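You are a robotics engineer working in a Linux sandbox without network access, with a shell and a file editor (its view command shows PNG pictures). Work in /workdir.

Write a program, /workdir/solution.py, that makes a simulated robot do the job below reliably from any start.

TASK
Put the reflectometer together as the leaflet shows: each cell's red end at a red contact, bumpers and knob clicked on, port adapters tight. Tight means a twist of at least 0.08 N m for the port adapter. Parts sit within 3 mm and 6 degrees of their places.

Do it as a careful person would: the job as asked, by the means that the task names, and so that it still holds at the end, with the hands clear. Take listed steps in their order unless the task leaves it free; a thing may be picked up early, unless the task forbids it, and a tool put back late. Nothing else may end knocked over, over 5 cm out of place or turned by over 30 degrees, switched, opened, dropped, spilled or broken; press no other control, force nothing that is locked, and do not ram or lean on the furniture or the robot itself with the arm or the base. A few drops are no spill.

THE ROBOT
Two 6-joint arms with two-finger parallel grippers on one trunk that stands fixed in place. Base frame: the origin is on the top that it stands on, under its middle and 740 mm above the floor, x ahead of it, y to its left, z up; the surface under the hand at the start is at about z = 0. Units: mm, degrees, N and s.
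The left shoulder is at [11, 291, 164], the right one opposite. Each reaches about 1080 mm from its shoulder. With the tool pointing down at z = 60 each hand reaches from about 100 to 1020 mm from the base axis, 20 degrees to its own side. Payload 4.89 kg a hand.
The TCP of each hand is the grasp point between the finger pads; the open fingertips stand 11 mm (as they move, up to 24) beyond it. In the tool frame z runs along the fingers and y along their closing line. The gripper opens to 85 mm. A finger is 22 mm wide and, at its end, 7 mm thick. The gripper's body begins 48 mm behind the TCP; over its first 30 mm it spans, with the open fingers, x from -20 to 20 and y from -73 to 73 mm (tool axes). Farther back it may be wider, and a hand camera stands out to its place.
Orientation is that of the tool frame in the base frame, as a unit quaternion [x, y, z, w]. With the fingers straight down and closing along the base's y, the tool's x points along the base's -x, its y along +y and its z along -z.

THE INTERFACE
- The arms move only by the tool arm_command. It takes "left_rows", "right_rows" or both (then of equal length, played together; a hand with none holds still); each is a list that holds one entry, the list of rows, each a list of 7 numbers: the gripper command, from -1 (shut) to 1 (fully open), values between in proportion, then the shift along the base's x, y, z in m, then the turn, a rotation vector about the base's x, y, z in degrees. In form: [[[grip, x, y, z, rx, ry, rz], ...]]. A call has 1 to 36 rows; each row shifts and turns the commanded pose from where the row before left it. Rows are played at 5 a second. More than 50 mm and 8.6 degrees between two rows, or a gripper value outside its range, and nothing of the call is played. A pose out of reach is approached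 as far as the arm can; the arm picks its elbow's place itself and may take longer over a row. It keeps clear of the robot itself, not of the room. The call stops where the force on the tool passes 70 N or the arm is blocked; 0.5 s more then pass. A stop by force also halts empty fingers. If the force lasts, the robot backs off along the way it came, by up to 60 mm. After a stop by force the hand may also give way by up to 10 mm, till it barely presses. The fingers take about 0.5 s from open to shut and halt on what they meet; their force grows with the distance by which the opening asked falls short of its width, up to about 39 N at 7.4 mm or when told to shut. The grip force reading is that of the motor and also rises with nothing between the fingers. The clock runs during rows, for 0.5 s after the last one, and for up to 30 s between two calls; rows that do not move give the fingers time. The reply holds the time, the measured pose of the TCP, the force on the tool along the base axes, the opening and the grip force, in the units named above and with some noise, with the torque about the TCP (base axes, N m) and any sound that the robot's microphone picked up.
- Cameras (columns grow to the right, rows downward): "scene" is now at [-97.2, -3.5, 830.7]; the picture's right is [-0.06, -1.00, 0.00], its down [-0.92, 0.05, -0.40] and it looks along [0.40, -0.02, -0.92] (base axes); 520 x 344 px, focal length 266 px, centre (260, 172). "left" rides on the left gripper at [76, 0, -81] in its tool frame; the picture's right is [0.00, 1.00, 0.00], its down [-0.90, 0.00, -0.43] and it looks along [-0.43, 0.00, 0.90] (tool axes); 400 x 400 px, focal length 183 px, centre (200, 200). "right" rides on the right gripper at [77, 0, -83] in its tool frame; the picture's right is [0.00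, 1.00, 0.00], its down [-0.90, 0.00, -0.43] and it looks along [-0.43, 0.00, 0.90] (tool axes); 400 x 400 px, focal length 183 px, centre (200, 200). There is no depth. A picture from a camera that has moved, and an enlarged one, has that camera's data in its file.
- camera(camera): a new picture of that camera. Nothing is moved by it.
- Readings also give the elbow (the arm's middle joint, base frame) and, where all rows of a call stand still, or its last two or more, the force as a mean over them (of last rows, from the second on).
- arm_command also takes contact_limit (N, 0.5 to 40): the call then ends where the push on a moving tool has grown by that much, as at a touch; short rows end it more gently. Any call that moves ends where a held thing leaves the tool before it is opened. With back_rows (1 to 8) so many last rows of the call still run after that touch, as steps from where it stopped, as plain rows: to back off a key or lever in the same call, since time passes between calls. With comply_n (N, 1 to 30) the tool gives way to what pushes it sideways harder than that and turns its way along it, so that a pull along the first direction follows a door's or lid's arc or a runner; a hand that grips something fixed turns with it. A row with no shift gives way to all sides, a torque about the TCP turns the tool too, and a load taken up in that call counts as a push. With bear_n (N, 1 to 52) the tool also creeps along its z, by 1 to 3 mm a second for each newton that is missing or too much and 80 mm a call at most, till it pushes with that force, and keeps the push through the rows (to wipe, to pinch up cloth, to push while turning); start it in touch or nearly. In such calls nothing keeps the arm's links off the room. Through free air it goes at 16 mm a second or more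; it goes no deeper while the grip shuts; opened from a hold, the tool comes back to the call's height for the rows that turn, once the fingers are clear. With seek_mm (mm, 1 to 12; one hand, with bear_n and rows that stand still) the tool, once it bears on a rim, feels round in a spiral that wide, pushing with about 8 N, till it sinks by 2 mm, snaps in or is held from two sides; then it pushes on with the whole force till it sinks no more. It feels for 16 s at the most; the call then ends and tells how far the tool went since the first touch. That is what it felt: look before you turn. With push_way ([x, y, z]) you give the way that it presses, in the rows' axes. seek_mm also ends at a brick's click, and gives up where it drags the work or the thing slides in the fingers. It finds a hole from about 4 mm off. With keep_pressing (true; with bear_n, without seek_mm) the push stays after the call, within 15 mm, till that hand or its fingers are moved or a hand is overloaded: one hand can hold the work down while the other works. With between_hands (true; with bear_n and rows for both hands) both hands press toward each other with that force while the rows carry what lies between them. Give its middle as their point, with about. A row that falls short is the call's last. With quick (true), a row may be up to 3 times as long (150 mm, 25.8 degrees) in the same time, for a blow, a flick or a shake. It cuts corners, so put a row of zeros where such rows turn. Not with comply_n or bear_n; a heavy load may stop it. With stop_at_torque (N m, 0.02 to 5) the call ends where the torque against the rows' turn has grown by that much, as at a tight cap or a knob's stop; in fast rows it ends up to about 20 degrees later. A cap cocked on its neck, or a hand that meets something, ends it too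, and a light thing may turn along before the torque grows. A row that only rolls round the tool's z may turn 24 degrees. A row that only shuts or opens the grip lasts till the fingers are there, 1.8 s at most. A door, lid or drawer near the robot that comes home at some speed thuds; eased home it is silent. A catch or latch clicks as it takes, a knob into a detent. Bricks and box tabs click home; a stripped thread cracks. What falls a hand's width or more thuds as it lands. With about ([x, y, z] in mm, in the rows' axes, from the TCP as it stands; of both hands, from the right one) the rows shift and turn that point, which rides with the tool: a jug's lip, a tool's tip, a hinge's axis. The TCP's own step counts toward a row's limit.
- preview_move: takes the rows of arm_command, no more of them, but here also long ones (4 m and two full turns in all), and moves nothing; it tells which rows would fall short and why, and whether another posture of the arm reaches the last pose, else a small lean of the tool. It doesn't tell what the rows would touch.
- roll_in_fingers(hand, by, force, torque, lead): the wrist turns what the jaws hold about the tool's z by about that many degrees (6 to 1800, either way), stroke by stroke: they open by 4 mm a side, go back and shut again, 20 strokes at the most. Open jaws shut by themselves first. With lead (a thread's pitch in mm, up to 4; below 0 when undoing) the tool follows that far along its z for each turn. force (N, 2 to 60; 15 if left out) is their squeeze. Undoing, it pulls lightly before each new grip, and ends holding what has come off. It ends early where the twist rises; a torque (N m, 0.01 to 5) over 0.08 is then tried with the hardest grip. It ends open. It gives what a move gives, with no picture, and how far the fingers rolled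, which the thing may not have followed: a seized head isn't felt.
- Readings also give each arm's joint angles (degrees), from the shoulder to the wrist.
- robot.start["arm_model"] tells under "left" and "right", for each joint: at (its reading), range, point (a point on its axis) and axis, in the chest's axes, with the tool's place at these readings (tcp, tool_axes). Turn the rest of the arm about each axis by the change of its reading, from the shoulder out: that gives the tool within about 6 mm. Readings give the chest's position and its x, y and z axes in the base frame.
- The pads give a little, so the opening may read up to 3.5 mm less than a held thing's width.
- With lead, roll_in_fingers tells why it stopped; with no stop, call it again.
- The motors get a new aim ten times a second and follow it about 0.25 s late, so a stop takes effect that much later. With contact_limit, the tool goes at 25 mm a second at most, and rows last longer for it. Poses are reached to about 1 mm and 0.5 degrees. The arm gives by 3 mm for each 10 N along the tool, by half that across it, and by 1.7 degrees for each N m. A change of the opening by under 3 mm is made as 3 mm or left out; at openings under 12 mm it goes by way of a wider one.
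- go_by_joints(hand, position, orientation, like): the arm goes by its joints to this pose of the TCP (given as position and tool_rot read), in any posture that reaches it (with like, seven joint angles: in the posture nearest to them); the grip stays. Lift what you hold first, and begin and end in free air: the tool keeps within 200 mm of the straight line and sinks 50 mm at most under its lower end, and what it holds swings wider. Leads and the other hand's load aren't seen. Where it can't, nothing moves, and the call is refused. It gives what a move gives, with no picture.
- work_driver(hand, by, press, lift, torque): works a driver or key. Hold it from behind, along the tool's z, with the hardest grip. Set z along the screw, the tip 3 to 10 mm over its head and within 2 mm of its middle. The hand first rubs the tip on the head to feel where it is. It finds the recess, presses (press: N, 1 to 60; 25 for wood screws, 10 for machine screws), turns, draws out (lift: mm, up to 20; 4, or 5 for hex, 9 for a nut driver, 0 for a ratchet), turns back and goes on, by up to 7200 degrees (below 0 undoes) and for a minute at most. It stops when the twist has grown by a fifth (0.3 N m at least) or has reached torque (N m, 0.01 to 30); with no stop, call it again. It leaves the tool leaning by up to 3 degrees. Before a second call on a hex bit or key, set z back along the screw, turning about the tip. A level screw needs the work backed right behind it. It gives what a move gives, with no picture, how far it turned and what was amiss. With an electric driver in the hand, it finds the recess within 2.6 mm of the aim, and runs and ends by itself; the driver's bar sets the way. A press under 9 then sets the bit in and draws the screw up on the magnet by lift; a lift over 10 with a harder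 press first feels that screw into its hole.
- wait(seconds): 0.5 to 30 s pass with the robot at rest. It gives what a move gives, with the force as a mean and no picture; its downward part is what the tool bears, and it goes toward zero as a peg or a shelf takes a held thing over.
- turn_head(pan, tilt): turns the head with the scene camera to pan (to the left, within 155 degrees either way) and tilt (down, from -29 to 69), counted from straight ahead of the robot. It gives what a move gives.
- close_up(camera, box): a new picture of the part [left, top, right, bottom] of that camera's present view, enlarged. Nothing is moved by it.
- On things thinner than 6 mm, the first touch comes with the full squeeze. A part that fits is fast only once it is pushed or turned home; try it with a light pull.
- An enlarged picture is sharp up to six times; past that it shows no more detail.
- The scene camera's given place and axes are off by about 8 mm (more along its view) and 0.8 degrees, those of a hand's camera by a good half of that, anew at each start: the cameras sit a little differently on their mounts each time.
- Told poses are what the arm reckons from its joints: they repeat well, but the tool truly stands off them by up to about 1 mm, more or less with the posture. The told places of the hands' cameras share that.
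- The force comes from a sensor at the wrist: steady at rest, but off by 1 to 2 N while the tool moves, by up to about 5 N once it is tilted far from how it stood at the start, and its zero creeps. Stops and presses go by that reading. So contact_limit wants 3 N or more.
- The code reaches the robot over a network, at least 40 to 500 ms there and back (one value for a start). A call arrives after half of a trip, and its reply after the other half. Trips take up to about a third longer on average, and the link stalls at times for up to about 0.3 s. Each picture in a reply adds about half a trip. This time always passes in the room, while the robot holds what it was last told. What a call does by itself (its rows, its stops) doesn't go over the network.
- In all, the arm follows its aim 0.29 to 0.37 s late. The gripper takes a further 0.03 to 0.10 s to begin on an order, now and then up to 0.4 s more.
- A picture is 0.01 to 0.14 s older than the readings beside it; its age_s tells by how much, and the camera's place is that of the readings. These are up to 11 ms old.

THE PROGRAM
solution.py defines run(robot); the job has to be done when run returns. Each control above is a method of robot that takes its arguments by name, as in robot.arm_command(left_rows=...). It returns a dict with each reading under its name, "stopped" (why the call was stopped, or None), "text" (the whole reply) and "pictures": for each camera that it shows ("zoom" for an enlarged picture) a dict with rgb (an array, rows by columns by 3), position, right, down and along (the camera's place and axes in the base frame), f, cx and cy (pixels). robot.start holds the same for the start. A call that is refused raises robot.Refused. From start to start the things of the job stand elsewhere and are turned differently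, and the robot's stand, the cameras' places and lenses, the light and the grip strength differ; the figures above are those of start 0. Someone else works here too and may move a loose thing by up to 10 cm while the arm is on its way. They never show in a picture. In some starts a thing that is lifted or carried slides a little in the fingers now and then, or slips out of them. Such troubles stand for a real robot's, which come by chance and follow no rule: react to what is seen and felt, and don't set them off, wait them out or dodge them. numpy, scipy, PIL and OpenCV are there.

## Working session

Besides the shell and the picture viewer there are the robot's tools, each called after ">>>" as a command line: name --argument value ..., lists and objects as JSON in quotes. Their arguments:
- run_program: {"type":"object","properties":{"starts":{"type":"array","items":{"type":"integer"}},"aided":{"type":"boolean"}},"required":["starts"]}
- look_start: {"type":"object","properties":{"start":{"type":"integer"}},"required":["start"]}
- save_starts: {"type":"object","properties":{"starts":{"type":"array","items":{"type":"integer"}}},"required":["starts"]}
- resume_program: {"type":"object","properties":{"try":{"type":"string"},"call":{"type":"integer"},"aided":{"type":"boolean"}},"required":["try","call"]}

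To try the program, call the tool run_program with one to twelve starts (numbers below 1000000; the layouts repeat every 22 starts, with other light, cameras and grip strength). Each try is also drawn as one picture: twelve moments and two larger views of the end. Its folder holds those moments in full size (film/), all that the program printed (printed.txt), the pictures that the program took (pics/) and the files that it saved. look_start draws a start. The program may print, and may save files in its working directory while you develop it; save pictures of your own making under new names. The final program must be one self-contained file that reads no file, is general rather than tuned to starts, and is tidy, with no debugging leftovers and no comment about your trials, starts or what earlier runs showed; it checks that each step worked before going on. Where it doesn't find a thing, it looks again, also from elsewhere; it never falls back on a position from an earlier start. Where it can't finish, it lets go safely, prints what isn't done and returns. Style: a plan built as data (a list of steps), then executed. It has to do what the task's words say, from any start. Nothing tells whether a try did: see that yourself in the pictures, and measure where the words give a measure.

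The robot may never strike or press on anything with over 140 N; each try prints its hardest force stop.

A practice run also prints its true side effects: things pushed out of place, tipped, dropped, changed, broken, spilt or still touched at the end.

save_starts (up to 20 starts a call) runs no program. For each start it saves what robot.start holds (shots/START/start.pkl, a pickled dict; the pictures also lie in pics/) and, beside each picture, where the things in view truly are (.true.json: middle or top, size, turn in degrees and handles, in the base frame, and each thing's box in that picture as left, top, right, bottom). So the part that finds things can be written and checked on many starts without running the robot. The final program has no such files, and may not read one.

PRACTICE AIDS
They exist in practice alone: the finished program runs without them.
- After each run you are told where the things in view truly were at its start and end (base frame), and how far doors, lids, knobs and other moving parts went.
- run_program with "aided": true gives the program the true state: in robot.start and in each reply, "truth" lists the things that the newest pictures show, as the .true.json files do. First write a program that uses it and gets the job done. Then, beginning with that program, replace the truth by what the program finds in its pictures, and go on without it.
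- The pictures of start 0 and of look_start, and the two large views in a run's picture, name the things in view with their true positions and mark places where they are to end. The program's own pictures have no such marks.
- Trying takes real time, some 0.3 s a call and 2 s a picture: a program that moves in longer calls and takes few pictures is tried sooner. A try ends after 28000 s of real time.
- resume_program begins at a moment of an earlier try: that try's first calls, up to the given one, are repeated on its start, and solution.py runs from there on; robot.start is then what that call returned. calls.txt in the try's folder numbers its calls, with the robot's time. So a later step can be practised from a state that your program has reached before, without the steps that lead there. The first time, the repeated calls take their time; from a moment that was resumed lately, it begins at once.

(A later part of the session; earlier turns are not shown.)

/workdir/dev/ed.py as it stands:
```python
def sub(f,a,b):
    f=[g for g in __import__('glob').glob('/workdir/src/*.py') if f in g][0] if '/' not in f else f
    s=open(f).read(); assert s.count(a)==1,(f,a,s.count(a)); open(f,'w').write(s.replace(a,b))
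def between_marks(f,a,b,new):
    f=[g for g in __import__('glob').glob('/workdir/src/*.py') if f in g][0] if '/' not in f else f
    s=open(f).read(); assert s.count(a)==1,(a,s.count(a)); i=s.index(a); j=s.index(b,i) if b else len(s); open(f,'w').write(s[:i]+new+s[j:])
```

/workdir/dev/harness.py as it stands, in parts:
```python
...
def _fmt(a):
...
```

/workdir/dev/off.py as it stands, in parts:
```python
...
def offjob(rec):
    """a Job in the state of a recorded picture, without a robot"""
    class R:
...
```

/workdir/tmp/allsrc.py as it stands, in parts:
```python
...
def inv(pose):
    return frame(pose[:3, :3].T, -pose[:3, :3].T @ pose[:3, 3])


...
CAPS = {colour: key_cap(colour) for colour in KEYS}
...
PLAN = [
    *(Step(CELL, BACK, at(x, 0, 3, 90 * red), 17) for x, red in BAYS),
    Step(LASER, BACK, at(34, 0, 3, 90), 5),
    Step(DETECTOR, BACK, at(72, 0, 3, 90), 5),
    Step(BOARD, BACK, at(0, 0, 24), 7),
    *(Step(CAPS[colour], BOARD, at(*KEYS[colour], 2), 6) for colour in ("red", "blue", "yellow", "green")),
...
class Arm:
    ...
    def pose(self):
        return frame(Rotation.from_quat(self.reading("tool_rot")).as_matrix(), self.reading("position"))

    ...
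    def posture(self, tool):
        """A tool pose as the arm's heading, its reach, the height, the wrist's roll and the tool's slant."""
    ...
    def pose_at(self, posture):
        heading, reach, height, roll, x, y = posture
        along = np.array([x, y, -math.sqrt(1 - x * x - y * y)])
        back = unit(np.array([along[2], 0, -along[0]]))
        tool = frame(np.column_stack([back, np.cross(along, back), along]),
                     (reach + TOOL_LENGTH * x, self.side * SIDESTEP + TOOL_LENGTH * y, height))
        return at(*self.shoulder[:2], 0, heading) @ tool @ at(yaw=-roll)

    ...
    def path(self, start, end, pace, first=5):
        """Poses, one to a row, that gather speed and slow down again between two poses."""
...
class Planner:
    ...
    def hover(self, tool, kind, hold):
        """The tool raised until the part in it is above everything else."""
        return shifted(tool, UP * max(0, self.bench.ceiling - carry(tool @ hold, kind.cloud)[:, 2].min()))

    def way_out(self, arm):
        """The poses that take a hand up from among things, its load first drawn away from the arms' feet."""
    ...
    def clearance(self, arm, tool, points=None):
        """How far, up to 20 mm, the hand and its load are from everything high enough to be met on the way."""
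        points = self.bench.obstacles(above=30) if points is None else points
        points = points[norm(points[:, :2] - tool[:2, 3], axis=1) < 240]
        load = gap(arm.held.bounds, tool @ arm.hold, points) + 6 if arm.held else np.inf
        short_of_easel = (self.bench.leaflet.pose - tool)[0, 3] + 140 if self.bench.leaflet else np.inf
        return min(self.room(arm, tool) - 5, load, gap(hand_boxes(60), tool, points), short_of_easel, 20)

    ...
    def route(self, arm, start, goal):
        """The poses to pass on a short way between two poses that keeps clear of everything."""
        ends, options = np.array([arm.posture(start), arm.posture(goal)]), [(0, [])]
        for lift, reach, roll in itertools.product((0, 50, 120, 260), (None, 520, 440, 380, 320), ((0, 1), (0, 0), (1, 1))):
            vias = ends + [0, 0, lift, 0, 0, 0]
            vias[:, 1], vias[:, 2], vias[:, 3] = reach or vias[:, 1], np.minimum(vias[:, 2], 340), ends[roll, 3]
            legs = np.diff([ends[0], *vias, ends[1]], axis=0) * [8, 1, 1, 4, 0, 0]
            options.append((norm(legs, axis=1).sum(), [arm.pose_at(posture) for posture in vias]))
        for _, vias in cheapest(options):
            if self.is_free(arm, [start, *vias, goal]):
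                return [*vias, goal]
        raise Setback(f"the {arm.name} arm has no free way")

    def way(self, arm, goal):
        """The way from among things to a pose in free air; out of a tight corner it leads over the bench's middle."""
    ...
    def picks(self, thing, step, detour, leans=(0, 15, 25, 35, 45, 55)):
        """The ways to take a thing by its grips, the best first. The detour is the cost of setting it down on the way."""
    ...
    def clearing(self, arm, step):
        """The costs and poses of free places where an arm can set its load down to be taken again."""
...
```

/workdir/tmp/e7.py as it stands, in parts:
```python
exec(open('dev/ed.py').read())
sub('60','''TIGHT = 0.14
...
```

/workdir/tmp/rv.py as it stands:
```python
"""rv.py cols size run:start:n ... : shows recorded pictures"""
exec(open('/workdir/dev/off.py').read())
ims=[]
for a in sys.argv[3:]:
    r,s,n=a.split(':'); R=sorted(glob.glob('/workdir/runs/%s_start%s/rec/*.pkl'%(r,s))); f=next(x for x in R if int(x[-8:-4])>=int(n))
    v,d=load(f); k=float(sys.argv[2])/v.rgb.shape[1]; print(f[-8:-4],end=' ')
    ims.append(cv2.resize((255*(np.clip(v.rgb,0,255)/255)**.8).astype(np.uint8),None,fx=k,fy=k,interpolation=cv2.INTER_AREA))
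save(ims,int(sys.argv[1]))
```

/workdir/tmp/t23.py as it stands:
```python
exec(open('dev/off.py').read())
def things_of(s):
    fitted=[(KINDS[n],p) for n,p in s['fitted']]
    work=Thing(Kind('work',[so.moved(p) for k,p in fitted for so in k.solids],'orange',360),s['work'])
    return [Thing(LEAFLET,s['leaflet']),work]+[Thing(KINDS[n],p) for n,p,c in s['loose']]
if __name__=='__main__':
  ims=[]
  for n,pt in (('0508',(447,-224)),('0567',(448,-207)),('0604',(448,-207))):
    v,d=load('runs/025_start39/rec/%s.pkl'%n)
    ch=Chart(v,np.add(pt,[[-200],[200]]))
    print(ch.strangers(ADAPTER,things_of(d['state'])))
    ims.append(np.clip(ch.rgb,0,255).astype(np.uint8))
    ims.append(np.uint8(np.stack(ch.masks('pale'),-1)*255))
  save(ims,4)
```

```bash
cd /workdir && ./after 032_start8 392; ./dl 032_start4 | tail -3 | head -2 | cut -c1-2000; echo; ./dl 032_start2 | grep "DROPPED port" | cut -c1-3500
```

```text
stop 8
=== step 17 port adapter call 637 cpu 265.78 | sighted <279.7 -176.9 0.0 y67.6 t0.0> 1.00 @0643 | pick  right grip(0,0,y0,w19.5) lie 0 True 1.37 | again <279.8 -176.9 -1.4 y67.6 t0.0> 0.49 @0646 
DROPPED port adapter <-36.1 41.9 0.0 y-135.0 t0.0> | spots 5 | examined 3 <268.8 130.4 -0.0 y150.7 t0.0> 0.05 m0.15 @0659 | examined 1 <248.5 139.9 0.0 y-36.0 t0.0> 0.05 m0.15 @0664 | examined 1 <177.3 88.4 -0.0 y76.4 t0.0> 0.05 m0.36 @0669 | examined 1 <252.1 -27.3 -0.0 y-145.6 t0.0> 0.41 m0.41 @0674 | examined 2 <152.0 127.9 0.0 y0.0 t0.0> 0.05 m0.11 @0679 | spots 5 | examined 3 <236.8 147.1 0.0 y-108.6 t0.0> 0.24 m0.24 @0698 | examined 3 <230.9 146.1 -0.0 y-95.7 t0.0> 0.22 m0.22 @0703 | examined 2 <159.7 69.7 -0.0 y0.0 t0.0> 0.05 m0.05 @0708 | examined 2 <228.0 54.0 -0.0 y0.0 t0.0> 0.05 m0.21 @0713 | examined 1 <223.9 -20.7 6.3 y-179.5 t1.6> 0.50 m0.51 @0718 |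 spots 3 | examined 1 <130.6 -260.2 -0.0 y157.5 t0.0> 0.38 m0.49 @0728 | examined 1 <304.4 -443.4 -0.0 y179.6 t0.0> 0.39 m0.52 @0732 | examined 3 <220.4 -465.5 0.0 y-92.5 t0.0> 0.37 m0.43 @0737 | spots 1 | examined 1 <159.0 68.4 -0.0 y16.5 t0.0> 0.05 m0.07 @0745 | spots 6 | examined 3 <237.3 147.4 -0.0 y-104.6 t0.0> 0.24 m0.24 @0753 | examined 0 <232.1 147.5 26.1 y-0.0 t40.4> 0.24 m0.35 @0758 | examined 1 <119.5 127.3 0.0 y-33.3 t0.0> 0.20 m0.20 @0763 | examined 3 <142.2 89.1 -0.0 y157.2 t0.0> 0.05 m0.06 @0768 | examined 2 <230.2 54.5 -0.0 y0.0 t0.0> 0.05 m0.08 @0773 | spots 2 | examined 1 <511.0 417.6 -1.0 y88.3 t8.1> 0.46 m0.50 @0783 | examined 1 <489.6 432.7 -0.0 y-90.7 t0.0> 0.44 m0.52 @0788 | spots 5 | examined 1 <293.7 108.0 0.0 y141.1 t0.0> 0.05 m0.18 @0796 | examined 3 <254.2 138.9 -0.0 y110.4 t0.0> 0.20 m0.21 @0801 | examined 1 <443.3 365.0 0.0 y-1.0 t0.0> 0.33 m0.40 @0808 | spots 0 | spots 1 |  none, best fallen? 0 <480.71 -284.23 -0.36 y1.49 t2.33> 0.88 0.95 0.99 0.72 | NOT FOUND | SETBACK no port adapter was found | sighted <480.3 -283.4 0.0 y180.0 t0.0> 0.94 @0826 | pick  right grip(0,0,y0,w19.5) lie 0 True 1.43 | again <480.4 -283.4 -1.5 y180.0 t0.0> 0.33 @0829 | in hand 0.87 108 @0836 | proud 0.33 [-0.33 -0.27] | inspect <0.1 -0.3 -0.0 y0.0 t0.0> 0.72 likeness 0.81 @0846 

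DROPPED port adapter <31.9 62.1 0.0 y-44.8 t0.0> | spots 6 | examined 0 <331.6 15.0 -1.4 y0.0 t1.5> 0.98 m0.98 @0618 | sighted <331.3 14.0 0.0 y0.0 t0.0> 1.00 @0623 | pick  right grip(0,0,y0,w19.5) lie 0 False 49.94 | again <331.4 13.9 -0.2 y0.0 t0.0> 0.94 @0626 | SETBACK the fingers met something on their way down to the port adapter | sighted <331.5 13.5 0.0 y0.0 t0.0> 1.00 @0631 | pick  right grip(0,0,y0,w19.5) lie 0 False 60.22 | again <331.4 13.8 -0.8 y0.0 t0.0> 0.85 @0634 | SETBACK the fingers met something on their way down to the port adapter | sighted <331.4 13.9 0.0 y0.0 t0.0> 0.95 @0639 | pick  right grip(1.245,0,y0,w19.6915) lie 0 False 5.54 | again <331.4 14.8 0.4 y0.0 t0.0> 0.81 @0642 | SETBACK the fingers met something on their way down to the port adapter | sighted <357.1 -353.1 0.0 y90.0 t0.0> 0.99 @0647 | pick  right grip(0,0,y0,w19.5) lie 0 True 1.57 | again <357.1 -353.0 -0.6 y90.0 t0.0> 0.76 @0650 | in hand 0.90 108 @0657 | proud 0.02 [-0.09 -0.11] | inspect <0.2 -0.6 -0.0 y0.0 t0.0> 0.90 likeness 0.73 @0666 
```

>>> resume_program --try "032_start8" --call 392

```text
start 8: the program ran to its end; ended at 1343 s after 101 calls; force stops 0; side effects: none; picture: runs/033_start8/film.png
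truly, at the start (base frame, mm): back shell middle [284.0, -61.0, 22.0], turned -88.0 degrees; banded cell middle [97.0, -215.0, 9.0], turned -114.0 degrees; banded cell middle [271.0, -232.0, 15.0], turned -117.0 degrees; banded cell middle [280.0, -331.0, 15.0], turned -90.0 degrees; laser module middle [502.0, -408.0, 9.0], turned 165.0 degrees; detector module middle [407.0, -293.0, 9.0], turned 94.0 degrees; keypad board middle [437.0, 23.0, 29.0], turned 93.0 degrees; display module middle [108.0, -76.0, 6.0], turned -81.0 degrees; yellow key cap middle [367.0, -400.0, 10.0], turned 110.0 degrees; front shell middle [141.0, 208.0, 14.0], turned 26.0 degrees; jog knob middle [410.0, -532.0, 7.0], turned 114.0 degrees; port adapter middle [403.0, -341.0, 10.0], turned -134.0 degrees; port adapter middle [435.0, -230.0, 10.0], turned 149.0 degrees; corner bumper middle [403.0, -137.0, 8.0], turned -107.0 degrees; corner bumper middle [389.0, -248.0, 8.0], turned -88.0 degrees; leaflet middle [604.0, -110.0, 133.0], turned -90.0 degrees
truly, at the end (base frame, mm): back shell middle [284.0, -61.0, 22.0], turned -89.0 degrees; keypad board middle [284.0, -61.0, 37.0], turned -89.0 degrees; display module middle [108.0, -76.0, 6.0], turned -81.0 degrees; green key cap middle [206.0, -319.0, 10.0], turned -119.0 degrees; blue key cap middle [253.0, -97.0, 35.0], turned -15.0 degrees; red key cap middle [253.0, -126.0, 35.0], turned -68.0 degrees; front shell middle [141.0, 208.0, 14.0], turned 26.0 degrees; jog knob middle [410.0, -532.0, 7.0], turned 114.0 degrees; corner bumper middle [462.0, 30.0, 8.0], turned 87.0 degrees; corner bumper middle [397.0, 2.0, 8.0], turned 15.0 degrees; corner bumper middle [403.0, -137.0, 8.0], turned -107.0 degrees; corner bumper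 middle [389.0, -248.0, 8.0], turned -88.0 degrees
Trying again: no blue key cap was found.
Trying again: the right hand cannot bring the blue key cap there.
The reflectometer is together.
```

```bash
cd /workdir && grep -v "candidate\|shown\|preview every\|fallen?" runs/033_start8/log.txt | cut -c1-230 | head -130
```

```text
    #3 t1053/889 l 36  [395.0, 734.4, 226.5] F [1.1, 0.5, 0.6] Tz -0.06 o 22.80 0.10  
    #4 t1058/892 l 22  [-298.4, 693.0, 298.9] F [1.1, 1.0, 0.3] Tz -0.04 o 22.80 0.10  
    #6 t1067/898 r 36  [158.6, -253.4, 216.6] F [0.2, 0.7, -1.0] Tz 0.02 o 85.10 0.10  
    #7 t1069/899 r 5  [110.9, -245.6, 210.9] F [0.5, 1.1, -1.1] Tz 0.02 o 85.10 0.00  
spots [123.00 -90.89 17.37]
    #10 t1074/903 r 14  [148.8, -100.6, 91.5] F [0.9, 0.5, -1.5] Tz 0.08 o 85.10 0.10  
    #12 t1076/905 r 4  [166.9, -107.3, 91.5] F [0.2, 0.5, -2.1] Tz 0.08 o 85.10 0.00  
examined blue key cap 1 <148.98 -98.53 0.03 y4.35 t0.02> 0.20
    #14 t1090/919 r 36  [-161.5, -793.9, 278.9] F [0.4, 0.3, -0.9] Tz 0.01 o 85.10 0.10  
    #15 t1092/921 r 7  [-298.5, -692.9, 300.9] F [0.1, 0.7, -1.2] Tz 0.02 o 85.10 0.00  
leaflet <516.00 -104.00 0.00 y0.00 t0.00> 0.71
shell 0.83 0.83 0.83 0.33
survey <513.63 -107.11 0.00 y0.19 t0.00> <284.26 -60.57 -0.28 y-87.99 t0.00>
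missing []
    #25 t1125/962 r 36  [404.3, -131.0, 218.8] F [0.5, 0.9, -0.9] Tz 0.00 o 85.10 0.10  
    #26 t1127/963 r 6  [309.5, -46.3, 211.0] F [0.1, 0.4, -1.1] Tz 0.02 o 85.10 0.00  
spots
    #28 t1136/970 r 36  [-206.1, -782.0, 293.2] F [0.1, 1.0, -0.6] Tz 0.02 o 85.10 0.20  
    #29 t1138/971 r 6  [-298.0, -693.4, 300.8] F [0.3, 0.5, -1.2] Tz 0.01 o 85.10 0.00  
leaflet <516.00 -104.00 0.00 y0.00 t0.00> 0.71
shell 0.83 0.83 0.83 0.33
survey <513.55 -107.06 0.00 y0.15 t0.00> <284.24 -60.56 -0.24 y-87.99 t0.00>
missing []
    #39 t1166/1007 r 23  [35.2, -627.0, 210.6] F [-0.2, 0.8, -1.4] Tz 0.00 o 85.10 0.30  
spots
    #42 t1175/1015 r 36  [408.2, -410.1, 210.3] F [0.4, 0.3, -1.1] Tz 0.03 o 85.10 0.00  
    #43 t1180/1018 r 21  [136.8, -251.6, 209.8] F [0.4, 1.0, -0.6] Tz 0.01 o 85.10 0.20  
spots
    #46 t1185/1022 r 14  [140.4, 23.6, 210.7] F [0.3, 0.6, -0.9] Tz 0.02 o 85.10 0.00  
spots [245.77 -92.50 32.18]
    #49 t1190/1026 r 12  [311.0, -116.5, 103.8] F [0.1, 1.2, -0.8] Tz 0.03 o 85.10 0.10  
    #51 t1193/1029 r 7  [246.0, -92.5, 103.8] F [0.1, 1.0, -1.3] Tz 0.03 o 85.10 0.10  
examined blue key cap 1 <245.63 -70.16 0.03 y36.78 t0.00> 0.20
    #53 t1207/1044 r 36  [-169.6, -798.7, 280.3] F [0.3, 1.3, -1.0] Tz 0.02 o 85.10 0.00  
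    #54 t1209/1046 r 7  [-298.4, -693.0, 301.8] F [0.1, 0.9, -1.3] Tz 0.03 o 85.10 0.20  
    #56 t1218/1052 l 36  [146.8, 270.9, 210.9] F [1.4, 1.5, 0.2] Tz -0.04 o 84.90 0.10  
    #57 t1219/1053 l 3  [135.9, 267.8, 209.8] F [1.5, 1.1, 0.4] Tz -0.02 o 84.90 0.20  
spots
    #60 t1224/1057 l 12  [415.8, 268.1, 209.4] F [-0.1, 1.0, 0.6] Tz -0.04 o 84.90 0.00  
spots
    #63 t1229/1062 l 13  [404.9, -3.2, 209.5] F [1.0, 1.3, 0.7] Tz -0.03 o 84.90 0.10  
spots
    #65 t1238/1071 l 36  [-39.4, 879.8, 281.0] F [0.7, 1.4, 0.4] Tz -0.03 o 84.90 0.00  
    #66 t1241/1074 l 12  [-298.1, 693.3, 300.0] F [0.8, 1.6, 0.4] Tz -0.03 o 84.90 0.10  
    #68 t1250/1081 r 36  [420.1, -236.9, 211.3] F [0.5, 0.8, -1.5] Tz 0.01 o 85.10 0.10  
spots
    #71 t1254/1085 r 12  [415.7, -512.1, 211.1] F [0.4, 0.7, -1.0] Tz 0.02 o 85.10 0.10  
spots
SETBACK no blue key cap was found
pick blue key cap <15.99 -317.26 0.00 y90.00 t0.00> left grip(0,0,y0,w14) lie 0 True 41.59 [-82.98 726.23 29.99 22.98 0.00 0.00] room 6.42
    #73 t1262/1092 r 29  [-298.1, -692.9, 300.6] F [0.3, 0.9, -0.6] Tz 0.01 o 85.10 0.00  
    #74 preview left hand would fall short: row 12, 13, 14 (row 12: the arm would meet the other arm; short by 32.0 mm and 1.0 degrees; no clear posture reaches the last pose from here; it does with the tool turned b
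not allowed left <15.99 -317.26 29.99 y-60.00 t180.00>
pick blue key cap <15.99 -317.26 0.00 y90.00 t0.00> right grip(0,0,y0,w14) lie 0 False 54.83 [90.47 263.14 27.74 21.83 -0.62 -0.35] room 30.62
not allowed right <9.63 -306.25 27.74 y120.00 t135.00>
pick blue key cap <15.99 -317.26 0.00 y90.00 t0.00> right grip(0,0,y0,w14) lie 0 False 60.58 [93.95 216.98 28.96 35.50 -0.43 -0.38] room 12.75
    #76 t1275/1107 r 36  [218.6, -269.5, 147.3] F [1.1, 1.4, -1.6] Tz 0.01 o 23.20 0.00  
    #77 t1279/1110 r 16  [2.3, -303.5, 88.4] F [0.2, 2.0, -1.0] Tz -0.11 o 23.20 0.00  
sighted blue key cap <12.65 -315.80 0.00 y90.00 t0.00> 0.71 off [-3.34 1.46 0.00]
pick blue key cap <12.65 -315.80 0.00 y90.00 t0.00> right grip(0,0,y0,w14) lie 0 False 54.08 [94.79 220.66 28.96 34.70 -0.44 -0.37] room 15.22
    #80 t1282/1114 r 5  [-23.6, -279.2, 89.3] F [0.4, 1.6, -0.5] Tz -0.12 o 23.20 0.00  
again blue key cap <12.76 -315.71 0.65 y90.00 t0.00> 0.91 off [0.11 0.09 0.65]
    #82 t1286/1117 r 10 {'contact_limit': 5} [-4.8, -298.1, 51.5] F [0.5, 2.1, -0.3] Tz -0.15 o 22.80 0.00  
    #83 t1288/1119 r 10 {'contact_limit': 4} [5.7, -309.3, 28.3] F [0.5, 2.1, -0.3] Tz -0.15 o 22.80 0.00  
    #84 t1290/1121 r 1  [5.5, -309.0, 28.7] F [0.0, 2.1, 0.5] Tz -0.11 o 14.00 32.80  
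not allowed right <241.92 125.66 28.70 y145.00 t145.00>
SETBACK the right hand cannot bring the blue key cap there
not allowed right <252.44 -88.18 54.70 y92.16 t145.00>
not allowed right <247.56 -89.69 54.70 y122.16 t145.00>
not allowed right <249.90 -88.61 54.70 y107.16 t145.00>
not allowed right <255.01 -88.42 54.70 y77.16 t145.00>
not allowed right <257.43 -89.32 54.70 y62.16 t145.00>
    #86 t1310/1158 r 36  [166.2, -112.6, 92.1] F [0.7, 1.1, -2.1] Tz 0.10 o 14.00 33.00  
    #87 t1312/1161 r 8  [255.7, -106.9, 92.5] F [0.4, 0.8, -1.6] Tz 0.06 o 14.00 32.80  
work <284.34 -60.24 0.09 y-88.12 t0.06> 0.86 863
in hand blue key cap 0.48 88 [-0.60 0.15 -0.13] [0.00 0.00 0.00]
slid? 0.67 81 [-0.17 0.12 -0.54] [-0.03 1.76 -0.00]
    #90 t1316/1168 r 5 {'contact_limit': 5} [258.6, -110.3, 70.5] F [0.4, 0.8, -1.4] Tz 0.07 o 13.60 32.90  
    #91 t1318/1171 r 7 {'contact_limit': 5} [254.7, -106.2, 62.7] F [0.5, 0.9, -1.7] Tz 0.08 o 13.60 32.80  
trim [0.72 -0.39 0.00] [0.03 -0.04 -0.13]
    #92 t1321/1174 r 7 {'contact_limit': 5} [254.9, -106.5, 62.6] F [0.6, 0.7, -1.3] Tz 0.09 o 13.60 32.50  
trim [0.52 -0.09 0.00] [0.03 -0.04 -0.13]
    #93 t1323/1177 r 7 {'contact_limit': 5} [255.8, -106.5, 62.8] F [0.4, 0.9, -1.4] Tz 0.08 o 13.60 32.90  
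trim [-0.38 -0.09 0.00] [0.05 -0.20 -0.18]
    #94 t1325/1180 r 12 {'contact_limit': 4} [255.9, -106.6, 60.4] F [0.1, 1.1, -1.3] Tz 0.06 o 13.60 32.60 stopped in row 5 (right hand): the force on the tool changed by as much as was asked; the commanded pose now lies on the r
proud 5.37 [0.48 -0.01]
    #95 t1328/1187 r 2 {'bear_n': 7, 'seek_mm': 5} [255.7, -107.4, 54.5] F [-0.6, 0.5, -0.4] Tz 0.06 o 13.60 32.70 stopped in row 2 (right hand): it sank and bears again, or is held from two sides; the commanded pose is now the me
sought -0.53 True [0.28 -0.81]
misfit [0.75 -0.49 0.24]
    #96 t1329/1189 r 1  [255.7, -106.4, 54.5] F [0.5, 0.8, -1.5] Tz 0.08 o 18.90 0.00  
    #97 t1331/1191 r 6  [263.3, -131.0, 90.4] F [0.3, 1.4, -2.1] Tz 0.07 o 18.90 0.00  
work <284.59 -59.95 -0.03 y-88.10 t0.05> 0.83 977
inspect blue key cap <-0.43 0.11 0.02 y0.00 t0.27> 0.87 likeness 1.00
=== step 9 yellow key cap call 99 cpu 79.29
    #100 t1341/1200 r 36  [-263.7, -725.3, 293.7] F [0.0, 1.0, -1.3] Tz 0.02 o 18.90 0.00  
    #101 t1343/1201 r 4  [-298.4, -691.8, 300.7] F [0.4, 0.9, -1.4] Tz 0.03 o 18.90 0.10  
```

```bash
cd /workdir && ls runs/033_start8/rec | tr '\n' ' '; cat > tmp/t44.py <<'E'
exec(open('dev/off.py').read())
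job,d=offjob('runs/033_start8/rec/0081.pkl'); P=job.planner; R,L=job.rig.arms; b=job.bench
t=[t for t in b.loose if t.kind is CAPS['blue']][0]; t.seen_close=True
p=[p for p in P.picks(t,PLAN[7],24) if p.arm is R][0]
b.loose.remove(t); R.held,R.hold,R.width=p.kind,p.hold,14; R.aim=t.pose@p.grasp
job.rig.state['right_position']=R.aim[:3,3]; job.rig.state['right_tool_rot']=Rotation.from_matrix(R.aim[:3,:3]).as_quat()
print(R.posture(R.aim))
first=P.way_out(R); print([R.posture(x) for x in first],[P.clearance(R,x) for x in first])
for c,place in P.clearing(R,PLAN[7]):
    goal=P.hover(place@inv(R.hold),R.held,R.hold); print(c,_fmt(place),R.posture(goal),P.clearance(R,goal))
    start=first[-1]; middle = R.pose_at([45 * R.side, 450, max(start[2, 3], 150), *R.posture(start)[3:]])
    for a,e in ((start,goal),(start,middle),(middle,goal)):
        print(np.array([P.clearance(R,x) for x in R.path(a,e,40,40)]))
E
python3 tmp/t44.py; python3 tmp/rv.py 2 500 033:8:8 033:8:44
```

```text
0008.pkl 0011.pkl 0013.pkl 0023.pkl 0027.pkl 0037.pkl 0040.pkl 0044.pkl 0047.pkl 0050.pkl 0052.pkl 0058.pkl 0061.pkl 0064.pkl 0069.pkl 0072.pkl 0078.pkl 0081.pkl 0088.pkl 0089.pkl 0098.pkl 0099.pkl 0008 0044 Traceback (most recent call last):
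  File "/workdir/tmp/t44.py", line 4, in <module>
    p=[p for p in P.picks(t,PLAN[7],24) if p.arm is R][0]
      ~~~~~~~~~~~~~~~~~~~~~~~~~~~~~~~~~~~~~~~~~~~~~~~~^^^
IndexError: list index out of range
```

View /workdir/tmp/m.png

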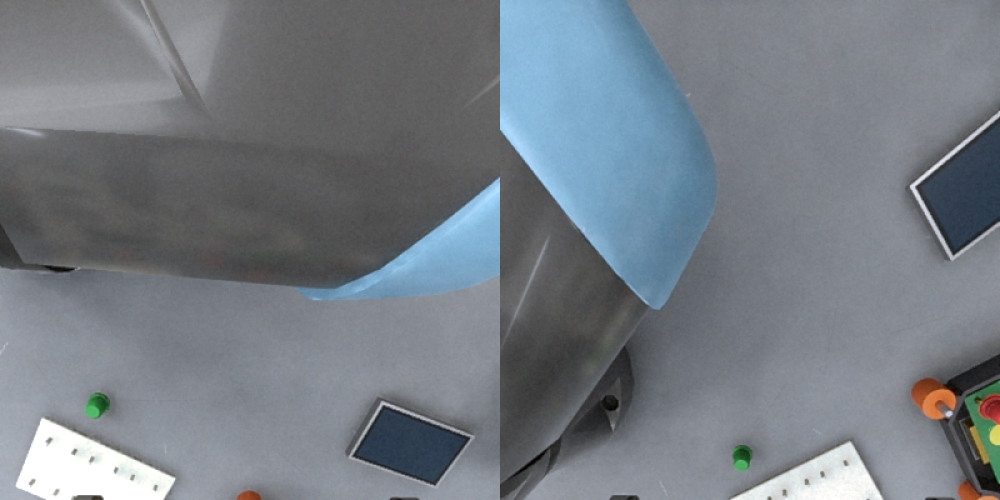

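```bash
cd /workdir && sed -i 's/P.picks(t,PLAN\[7\],24)/P.picks(t,PLAN[7],0,(35,))/' tmp/t44.py; python3 tmp/t44.py
```

```text
[ 94.69 220.29  28.96  34.8   -0.44  -0.37]
[array([ 94.69, 220.29,  38.96,  34.8 ,  -0.44,  -0.37]), array([ 95.27, 227.93,  40.96,  34.25,  -0.44,  -0.37]), array([ 95.27, 227.93,  93.36,  34.25,  -0.44,  -0.37])] [9.295884501380428, 16.151563976601764, 20]
7.339391595510637 <250.00 120.00 0.00 y100.00 t0.00> [ 71.36 614.07  93.36  70.28  -0.16  -0.55] 20
[ 20.    20.    20.     2.47 -28.35 -58.37 -66.45 -36.29 -47.63 -38.75 -11.91  19.84  20.    20.  ]
[ 20.    20.     1.89  -7.62 -16.76   4.91  20.    20.    20.    20.    20.  ]
[20 20 20 20 20 20 20 20 20]
```

```bash
cd /workdir && python3 - <<'E'
exec(open('dev/ed.py').read())
sub('55','''        for lift, reach, roll in itertools.product((0, 50, 120, 260), (None, 520, 440, 380, 320), ((0, 1), (0, 0), (1, 1))):
''','''        reaches = None, 520, 440, 380, 320, ends[:, 1].min()
        for lift, reach, roll in itertools.product((0, 50, 120, 260), reaches, ((0, 1), (0, 0), (1, 1))):
''')
E
cat >> tmp/t44.py <<'E'
    print([R.posture(x) for x in P.way(R,goal)])
E
python3 tmp/t44.py | tail -1; python3 tmp/rv.py 3 450 032:4:654 032:4:693 032:4:657 032:4:662 032:4:674 032:2:626 2>&1; ls runs/032_start4/rec | tr '\n' ' ' | tail -c 900
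```

```text
[array([ 94.69, 220.29,  38.96,  34.8 ,  -0.44,  -0.37]), array([ 95.27, 227.93,  40.96,  34.25,  -0.44,  -0.37]), array([ 95.27, 227.93,  93.36,  34.25,  -0.44,  -0.37]), array([ 95.27, 227.93,  93.36,  34.25,  -0.44,  -0.37]), array([ 45.  , 227.93, 150.  ,  34.25,  -0.44,  -0.37]), array([ 45.  , 450.  , 150.  ,  34.25,  -0.44,  -0.37]), array([ 71.36, 614.07,  93.36,  70.28,  -0.16,  -0.55])]
0656 0695 0659 0664 0674 0626 0497.pkl 0503.pkl 0504.pkl 0514.pkl 0517.pkl 0527.pkl 0530.pkl 0532.pkl 0535.pkl 0538.pkl 0544.pkl 0545.pkl 0552.pkl 0553.pkl 0563.pkl 0566.pkl 0572.pkl 0573.pkl 0579.pkl 0580.pkl 0590.pkl 0593.pkl 0603.pkl 0606.pkl 0608.pkl 0611.pkl 0614.pkl 0620.pkl 0621.pkl 0629.pkl 0630.pkl 0643.pkl 0646.pkl 0656.pkl 0659.pkl 0661.pkl 0664.pkl 0666.pkl 0669.pkl 0671.pkl 0674.pkl 0676.pkl 0679.pkl 0681.pkl 0691.pkl 0695.pkl 0698.pkl 0700.pkl 0703.pkl 0705.pkl 0708.pkl 0710.pkl 0713.pkl 0715.pkl 0718.pkl 0720.pkl 0725.pkl 0728.pkl 0729.pkl 0732.pkl 0734.pkl 0737.pkl 0739.pkl 0742.pkl 0745.pkl 0747.pkl 0750.pkl 0753.pkl 0755.pkl 0758.pkl 0760.pkl 0763.pkl 0765.pkl 0768.pkl 0770.pkl 0773.pkl 0775.pkl 0780.pkl 0783.pkl 0785.pkl 0788.pkl 0790.pkl 0793.pkl 0796.pkl 0798.pkl 0801.pkl 0803.pkl 0808.pkl 0810.pkl 0813.pkl 0818.pkl 0821.pkl 0823.pkl 0826.pkl 0829.pkl 0835.pkl 0836.pkl 0845.pkl 0846.pkl 0867.pkl 
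```

View /workdir/tmp/m.png

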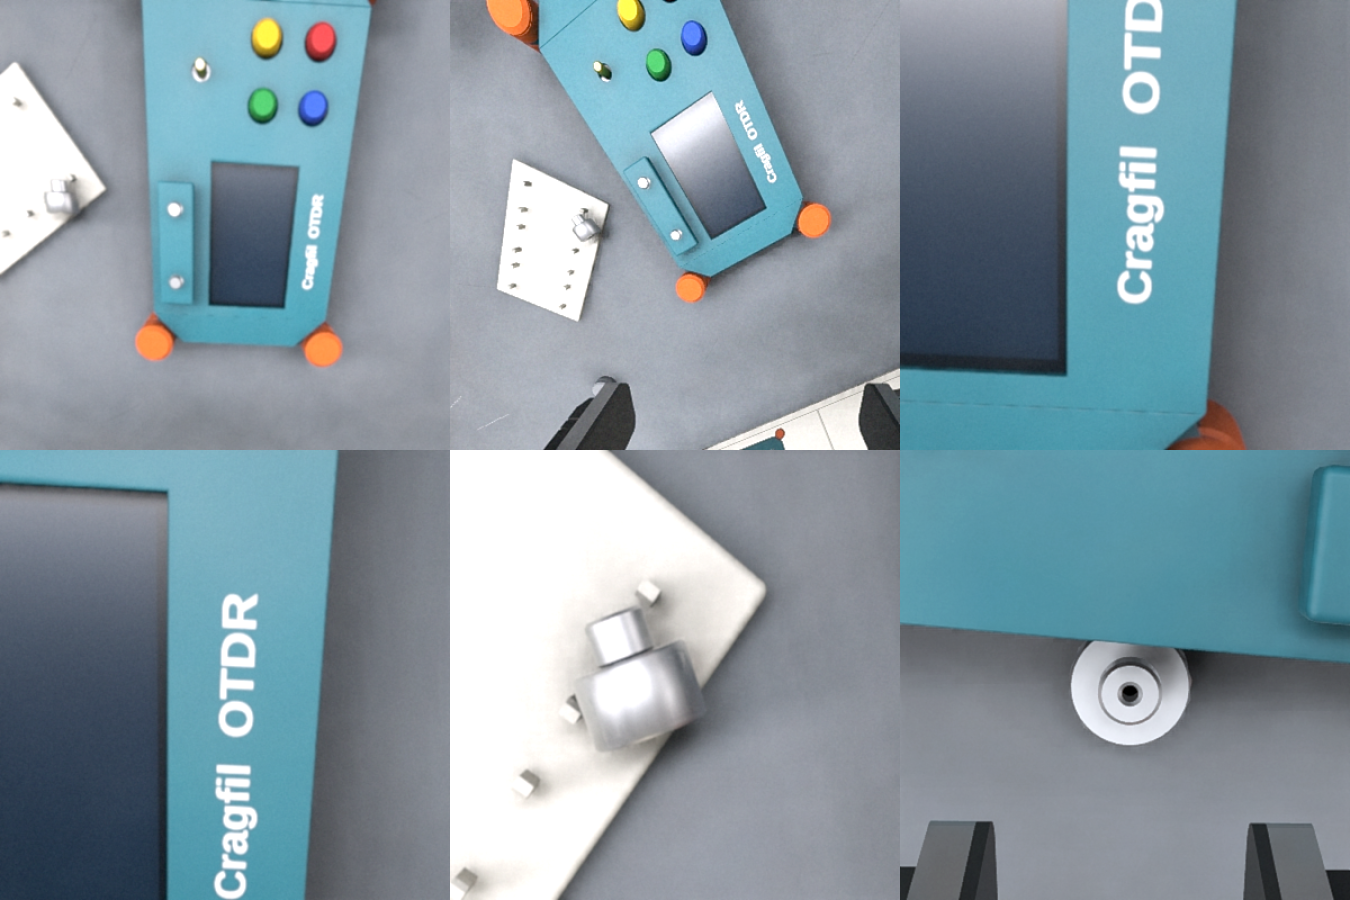

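```bash
cd /workdir && cat tmp/t25.py | head -40; grep -n "shown fit/0674\|shown fit/0718" -B30 runs/032_start4/log.txt | grep "fallen? [13]\|spots" | sort -k9 -n | tail -30; grep "^spots" runs/032_start4/log.txt | tail -9
```

```text
"""replays examinations offline: t25.py runglob [name regex] [verbose]"""
exec(open('tmp/t23.py').read().split("if __name__")[0])
import multiprocessing as mp, time
def cases(pattern):
    out=[]
    for r in sorted(sum((glob.glob('runs/%s*'%p) for p in pattern.split(',')),[])):
        if not os.path.exists(r+'/log.txt'): continue
        L=open(r+'/log.txt').read().splitlines(); recs=sorted(int(os.path.basename(f)[:4]) for f in glob.glob(r+'/rec/*.pkl'))
        name='cell'; n=0
        for i,l in enumerate(L):
            m=re.match(r'(?:=== step \d+|pick|DROPPED) ([a-z ]+?) (call|<|\d)',l)
            if m: name=m[1]
            m=re.match(r'\s+#(\d+)',l)
            if m: n=int(m[1])
            if 'fallen?' in l and 'fallen?' not in L[i-1]:
                b=min(x for x in recs if x>n); a=max(x for x in recs if x<b)
                j=i
                while j<len(L) and re.match(r'\s*(fallen|mark)',L[j]): j+=1
                out.append((r,a,b,name,L[j][:70] if j<len(L) and L[j].startswith('examined') else ''))
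    return out
def do(c):
    global note
    r,a,b,name,was=c; log=[]
    note=lambda *x: log.append(x)
    (v1,d1),(v2,d2)=load(r+'/rec/%04d.pkl'%a),load(r+'/rec/%04d.pkl'%b)
    T=d2['tool']; p=T[:3,3]+T[:3,2]*(10-T[2,3])/T[2,2]
    bench=Bench([]); bench.leaflet,bench.work,*bench.loose=things_of(d2['state'])
    t=time.process_time(); part=KINDS[name]
    found=[x for x,m in find_fallen([v1,v2],part,p,bench.bodies()) if bench.could_lie(x) and m>.6]
    rows=sorted([x for x in log if 'fallen' in x[0] and bench.could_lie(Thing(part.lies[x[1]],x[2]))],key=lambda x:-x[5]+tilt_of(x[2])/400)
    s='%s:%d %-8s %s %.0fs '%(r[5:].replace('_start','s'),a,name[:8],'OK' if found else '--',time.process_time()-t)
    if rows:
        x=rows[0]; s+='%d <%.0f %.0f %.1f y%.0f t%.0f> '%(x[1],*x[2][:3,3],yaw_of(x[2]),tilt_of(x[2]))+' '.join(_fmt(y) for y in x[3:])
        o=[y for y in rows if y[1]!=x[1] or norm((y[2]-x[2])[:3,3])>4 or abs(wrap(yaw_of(y[2])-yaw_of(x[2]),part.lies[x[1]].period or 1))>15]
        if o: s+=' next %d %.2f'%(o[0][1],o[0][5])
    return s+(' WAS'+was.split(name)[1][:3] if was else '')
if __name__=='__main__':
    C=[c for c in cases(sys.argv[1]) if re.search(sys.argv[2] if len(sys.argv)>2 else '',c[0].split('start')[1]+':'+c[3]+':%d'%c[1]+('W' if c[4] else '')) and not('025_start39' in c[0] and c[1]>645)]
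    with mp.Pool(2) as P:
        for s in P.imap(do,C): print(s)
1296-  fallen? 1 <252.10 -27.39 -0.01 y-145.62 t0.01> 0.21 0.86 0.41 1.00 flat
1312-  fallen? 3 <231.96 -18.55 -0.00 y-92.94 t0.01> 0.21 1.00 0.32 0.46 flat
1551-  fallen? 3 <228.13 -23.11 0.00 y120.02 t0.01> 0.21 0.99 0.25 0.26 flat
1294-  fallen? 1 <248.91 -24.87 49.93 y-146.48 t1.35> 0.23 0.59 0.37 1.00 
1553-  fallen? 3 <224.35 -19.22 0.00 y-57.19 t0.01> 0.23 0.99 0.25 0.24 flat
1308-  fallen? 3 <226.73 -21.03 29.10 y-173.28 t21.59> 0.24 0.99 0.24 0.32 
1311-  fallen? 3 <224.62 -22.76 -0.00 y20.09 t0.00> 0.25 1.00 0.25 0.18 flat
1535-  fallen? 1 <232.10 -30.87 -0.01 y32.60 t0.01> 0.26 1.00 0.19 0.03 flat
1299-  fallen? 1 <217.28 -9.60 0.01 y-56.49 t0.01> 0.27 1.00 0.21 0.07 flat
1310-  fallen? 3 <229.62 -25.57 0.01 y104.74 t0.01> 0.27 0.98 0.26 0.17 flat
1293-  fallen? 1 <231.76 -21.31 5.49 y19.50 t22.46> 0.30 1.00 0.20 0.12 
1550-  fallen? 3 <225.95 -21.28 0.00 y-174.07 t0.02> 0.30 1.00 0.29 0.22 flat
1292-  fallen? 1 <218.53 -20.62 6.78 y162.39 t44.38> 0.31 1.00 0.25 0.22 
1298-  fallen? 1 <229.66 -21.71 0.00 y99.41 t0.02> 0.31 1.05 0.28 0.17 flat
1307-  fallen? 3 <229.25 -21.53 6.05 y-170.65 t0.50> 0.31 1.00 0.28 0.27 
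1295-  fallen? 1 <218.77 -20.53 6.65 y161.18 t43.65> 0.33 1.00 0.26 0.20 
1533-  fallen? 1 <217.95 -18.44 12.00 y168.51 t40.67> 0.33 1.00 0.31 0.32 
1291-  fallen? 1 <218.63 -20.36 7.22 y159.57 t44.30> 0.34 1.00 0.26 0.20 
1537-  fallen? 1 <216.65 -8.87 -0.00 y124.01 t0.01> 0.34 1.00 0.32 0.21 flat
1552-  fallen? 3 <221.54 -21.15 0.00 y7.39 t0.00> 0.36 0.98 0.31 0.15 flat
1306-  fallen? 3 <223.57 -23.95 4.12 y-178.57 t32.45> 0.42 1.00 0.29 0.14 
1305-  fallen? 3 <223.38 -22.01 3.99 y-178.35 t32.65> 0.51 1.00 0.39 0.21 
1534-  fallen? 1 <224.24 -20.66 7.26 y-179.84 t2.27> 0.64 1.00 0.48 0.20 
1546-  fallen? 3 <222.06 -21.95 6.56 y-179.18 t33.63> 0.64 1.00 0.49 0.21 
1545-  fallen? 3 <221.89 -21.98 6.25 y-179.76 t34.10> 0.65 1.00 0.48 0.20 
1548-  fallen? 3 <221.98 -21.26 5.67 y-179.69 t32.73> 0.65 1.00 0.49 0.20 
1547-  fallen? 3 <222.25 -20.75 7.36 y-179.55 t32.67> 0.66 1.00 0.49 0.20 
1549-  fallen? 3 <222.17 -20.74 6.60 y-179.84 t32.50> 0.66 1.00 0.49 0.20 
1532-  fallen? 1 <223.95 -20.72 6.30 y-179.50 t1.61> 0.68 1.00 0.51 0.20 
1531-  fallen? 1 <223.44 -20.74 5.46 y-179.88 t0.40> 0.69 1.00 0.50 0.18 
spots [262.11 134.42 47.57] [234.47 134.67 47.66] [167.28 71.82 50.76] [227.96 -13.96 13.54] [155.17 140.42 47.40]
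spots [262.22 135.58 47.98] [233.92 135.59 47.91] [169.24 67.10 47.27] [229.81 58.72 60.13] [230.15 -13.94 13.15]
spots [117.50 -263.50 12.00] [308.00 -473.50 12.00] [229.00 -472.50 12.00]
spots [165.27 72.81 46.14]
spots [259.98 137.39 47.12] [231.46 138.34 47.31] [143.88 135.73 47.36] [163.31 73.97 57.02] [226.23 60.83 58.03] [226.26 102.71 47.01]
spots [494.00 423.00 12.00] [468.00 422.50 12.00]
spots [270.75 108.03 47.49] [271.65 137.29 47.69] [557.00 304.00 12.00] [565.99 289.55 12.00] [451.50 343.50 12.00]
spots
spots [464.47 -287.33 18.86]
```

```bash
cd /workdir && awk '/shown fit\/0623/{p=1} p' runs/032_start2/log.txt | grep -v "shown\|preview every\|candidate\|fallen?" | sed 's/the force on the tool changed.*//' | cut -c1-200 | sed -n '1,32p'; ./dl 032_start2 | grep "step 18" | cut -c1-3000
```

```text
pick port adapter <331.30 14.07 0.00 y0.02 t0.00> right grip(0,0,y0,w19.5) lie 0 False 49.94 [39.63 545.05 27.71 -23.86 -0.24 0.11] room 136.28
    #625 t1342/2184 r 5  [351.1, 19.4, 95.6] F [1.5, 0.9, -1.2] Tz 0.03 o 27.90 0.00  
again port adapter <331.40 13.94 -0.25 y0.02 t0.00> 0.94 off [0.10 -0.13 -0.25]
    #627 t1345/2188 r 9 {'contact_limit': 5} [339.9, 16.9, 55.3] F [1.7, 1.1, -0.8] Tz 0.03 o 27.90 0.00  
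    #628 t1347/2193 r 10 {'contact_limit': 4} [338.5, 16.8, 47.2] F [2.1, 1.5, -0.1] Tz 0.01 o 27.90 0.80 stopped in row 6 (right hand): 
SETBACK the fingers met something on their way down to the port adapter
pick port adapter <331.40 13.94 0.00 y0.02 t0.00> right grip(0,0,y0,w19.5) lie 0 False 60.35 [36.42 613.53 27.67 -17.80 -0.53 0.21] room 103.69
    #630 t1357/2243 r 13  [350.2, 19.5, 95.6] F [2.7, 0.6, -1.7] Tz 0.00 o 27.90 0.10  
sighted port adapter <331.54 13.54 0.00 y0.02 t0.00> 1.00 off [0.14 -0.40 0.00]
pick port adapter <331.54 13.54 0.00 y0.02 t0.00> right grip(0,0,y0,w19.5) lie 0 False 60.22 [36.38 613.32 27.67 -17.77 -0.53 0.21] room 103.65
    #633 t1366/2257 r 5  [385.9, 28.3, 95.7] F [2.4, 0.3, -1.2] Tz -0.02 o 27.90 0.00  
again port adapter <331.43 13.81 -0.82 y0.02 t0.00> 0.85 off [-0.11 0.27 -0.82]
    #635 t1370/2262 r 11 {'contact_limit': 5} [354.3, 20.8, 50.9] F [2.2, 0.9, -1.3] Tz 0.03 o 27.90 0.00  
    #636 t1372/2267 r 10 {'contact_limit': 4} [344.5, 17.8, 34.6] F [3.5, 0.7, -1.8] Tz -0.01 o 27.90 0.00 stopped in row 9 (right hand): 
SETBACK the fingers met something on their way down to the port adapter
pick port adapter <331.46 13.82 0.00 y0.02 t0.00> right grip(1.245,0,y0,w19.6915) lie 0 False 6.22 [36.32 550.06 29.02 145.39 -0.28 0.20] room 139.38
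    #638 t1387/2309 r 33  [264.0, 12.8, 96.1] F [1.1, 1.3, -0.9] Tz 0.00 o 25.30 0.10  
sighted port adapter <331.46 13.93 0.00 y0.02 t0.00> 0.95 off [-0.00 0.12 0.00]
pick port adapter <331.46 13.93 0.00 y0.02 t0.00> right grip(1.245,0,y0,w19.6915) lie 0 False 5.54 [36.33 550.15 29.02 145.38 -0.28 0.20] room 139.39
    #641 t1397/2328 r 8  [364.7, 13.6, 96.2] F [1.5, 0.9, -1.3] Tz 0.05 o 25.30 0.00  
again port adapter <331.48 14.88 0.45 y0.02 t0.00> 0.81 off [0.02 0.95 0.45]
    #643 t1400/2332 r 9 {'contact_limit': 5} [350.2, 15.4, 56.0] F [1.9, 0.8, -0.8] Tz 0.04 o 25.30 0.00  
    #644 t1404/2338 r 10 {'contact_limit': 4} [342.3, 14.8, 32.6] F [3.6, 0.8, -1.6] Tz 0.04 o 25.30 0.10 stopped in row 10 (right hand): 
SETBACK the fingers met something on their way down to the port adapter
pick port adapter <352.50 -353.56 0.00 y90.00 t0.00> right grip(0,0,y0,w19.5) lie 0 True 2.38 [-13.75 268.55 26.88 148.75 0.00 0.00] room 121.44
    #646 t1410/2353 r 20  [303.6, -305.6, 96.0] F [1.1, 1.4, -0.9] Tz 0.00 o 27.90 0.00  
sighted port adapter <357.12 -353.15 0.00 y90.00 t0.00> 0.99 off [4.62 0.41 0.00]
pick port adapter <357.12 -353.15 0.00 y90.00 t0.00> right grip(0,0,y0,w19.5) lie 0 True 1.57 [-13.43 273.68 26.88 133.43 0.00 0.00] room 131.12
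    #649 t1414/2359 r 7  [356.9, -353.5, 95.7] F [0.8, 1.5, -0.4] Tz 0.00 o 27.90 0.00  
again port adapter <357.11 -353.09 -0.68 y90.00 t0.00> 0.76 off [-0.02 0.05 -0.68]
    #651 t1418/2363 r 9 {'contact_limit': 5} [356.6, -353.6, 55.8] F [0.9, 1.0, -0.3] Tz 0.01 o 27.90 0.00  
    #652 t1420/2366 r 10 {'contact_limit': 4} [357.0, -353.6, 27.6] F [0.9, 0.9, -0.5] Tz 0.02 o 27.90 0.00  
=== step 18 port adapter call 679 cpu 340.63 | sighted <331.4 13.9 0.0 y0.0 t0.0> 0.97 @0682 | pick  right grip(1.245,0,y0,w19.6915) lie 0 False -5.26 | again <331.4 13.8 -1.5 y0.0 t0.0> 0.95 @0685 | SETBACK the fingers met something on their way down to the port adapter | sighted <331.2 13.9 0.0 y0.0 t0.0> 0.95 @0690 | pick  right grip(1.245,0,y0,w19.6915) lie 0 False -14.71 | again <331.1 14.8 -0.0 y0.0 t0.0> 0.82 @0693 | SETBACK the fingers met something on their way down to the port adapter | SETBACK the port adapter does not lie as it seemed to | spots 5 | examined 0 <331.3 14.5 -0.0 y0.0 t0.0> 1.04 m1.04 @0701 | sighted <331.5 13.3 0.0 y0.0 t0.0> 0.92 @0706 | pick  right grip(0,0,y0,w19.5) lie 0 False 70.30 | again <331.3 13.9 -1.1 y0.0 t0.0> 0.83 @0709 | SETBACK the fingers met something on their way down to the port adapter | sighted <330.2 14.8 0.0 y0.0 t0.0> 1.00 @0717 | pick  left grip(0,0,y0,w19.5) lie 0 False 81.99 | again <330.1 14.9 0.4 y0.0 t0.0> 0.86 @0720 | SETBACK the fingers met something on their way down to the port adapter | sighted <330.2 14.8 0.0 y0.0 t0.0> 0.99 @0725 | pick  left grip(1.245,0,y0,w19.6915) lie 0 False 6.06 | again <330.2 14.9 -1.4 y0.0 t0.0> 1.00 @0728 | SETBACK the fingers met something on their way down to the port adapter | sighted <330.1 14.6 0.0 y0.0 t0.0> 0.99 @0733 | pick  left grip(1.245,0,y0,w19.6915) lie 0 False -3.60 | again <330.1 14.4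 0.5 y0.0 t0.0> 0.85 @0736 | SETBACK the fingers met something on their way down to the port adapter | sighted <330.3 14.8 0.0 y0.0 t0.0> 0.99 @0741 | pick  left grip(1.245,0,y0,w19.6915) lie 0 False 11.22 | again <330.2 14.7 0.2 y0.0 t0.0> 0.83 @0744 | SETBACK the fingers met something on their way down to the port adapter | SETBACK the port adapter does not lie as it seemed to | spots 3 | examined 3 <333.6 13.6 -0.0 y167.1 t0.0> 0.67 m1.03 @0752 | examined 3 <199.9 64.0 0.0 y31.7 t0.0> 0.21 m0.21 @0757 | examined 3 <204.9 30.6 -0.0 y-19.0 t0.0> 0.22 m0.22 @0762 | sighted <334.3 14.4 0.0 y175.3 t0.0> 0.36 @0767 | pick  left grip(0,0,y0,w19.5) lie 3 False 139.69 | again <334.3 14.3 -1.0 y175.3 t1.6> 0.35 @0770 | set down at <390.0 20.0 0.0 y-120.0 t0.0> | in hand 0.06 53 @0776 | sighted <389.7 20.6 0.1 y-123.4 t0.1> 0.34 @0783 | pick  left grip(0,0,y0,w19.5) lie 3 False 1.36 | again <389.7 20.6 0.0 y-123.2 t0.4> 0.07 @0786 | SETBACK the port adapter does not lie as it seemed to | spots 5 | examined 0 <387.4 16.9 -0.0 y0.0 t0.0> 1.01 m1.01 @0792 | sighted <387.6 17.0 0.0 y0.0 t0.0> 1.00 @0797 | pick  left grip(0,0,y0,w19.5) lie 0 True 1.54 | again <387.6 17.1 0.2 y0.0 t0.0> 0.77 @0800 | in hand 0.76 106 @0808 | proud 0.61 [-0.06 0.40] | inspect <-0.1 0.0 -0.0 y-0.0 t0.0> 0.97 likeness 0.73 @0816 
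```

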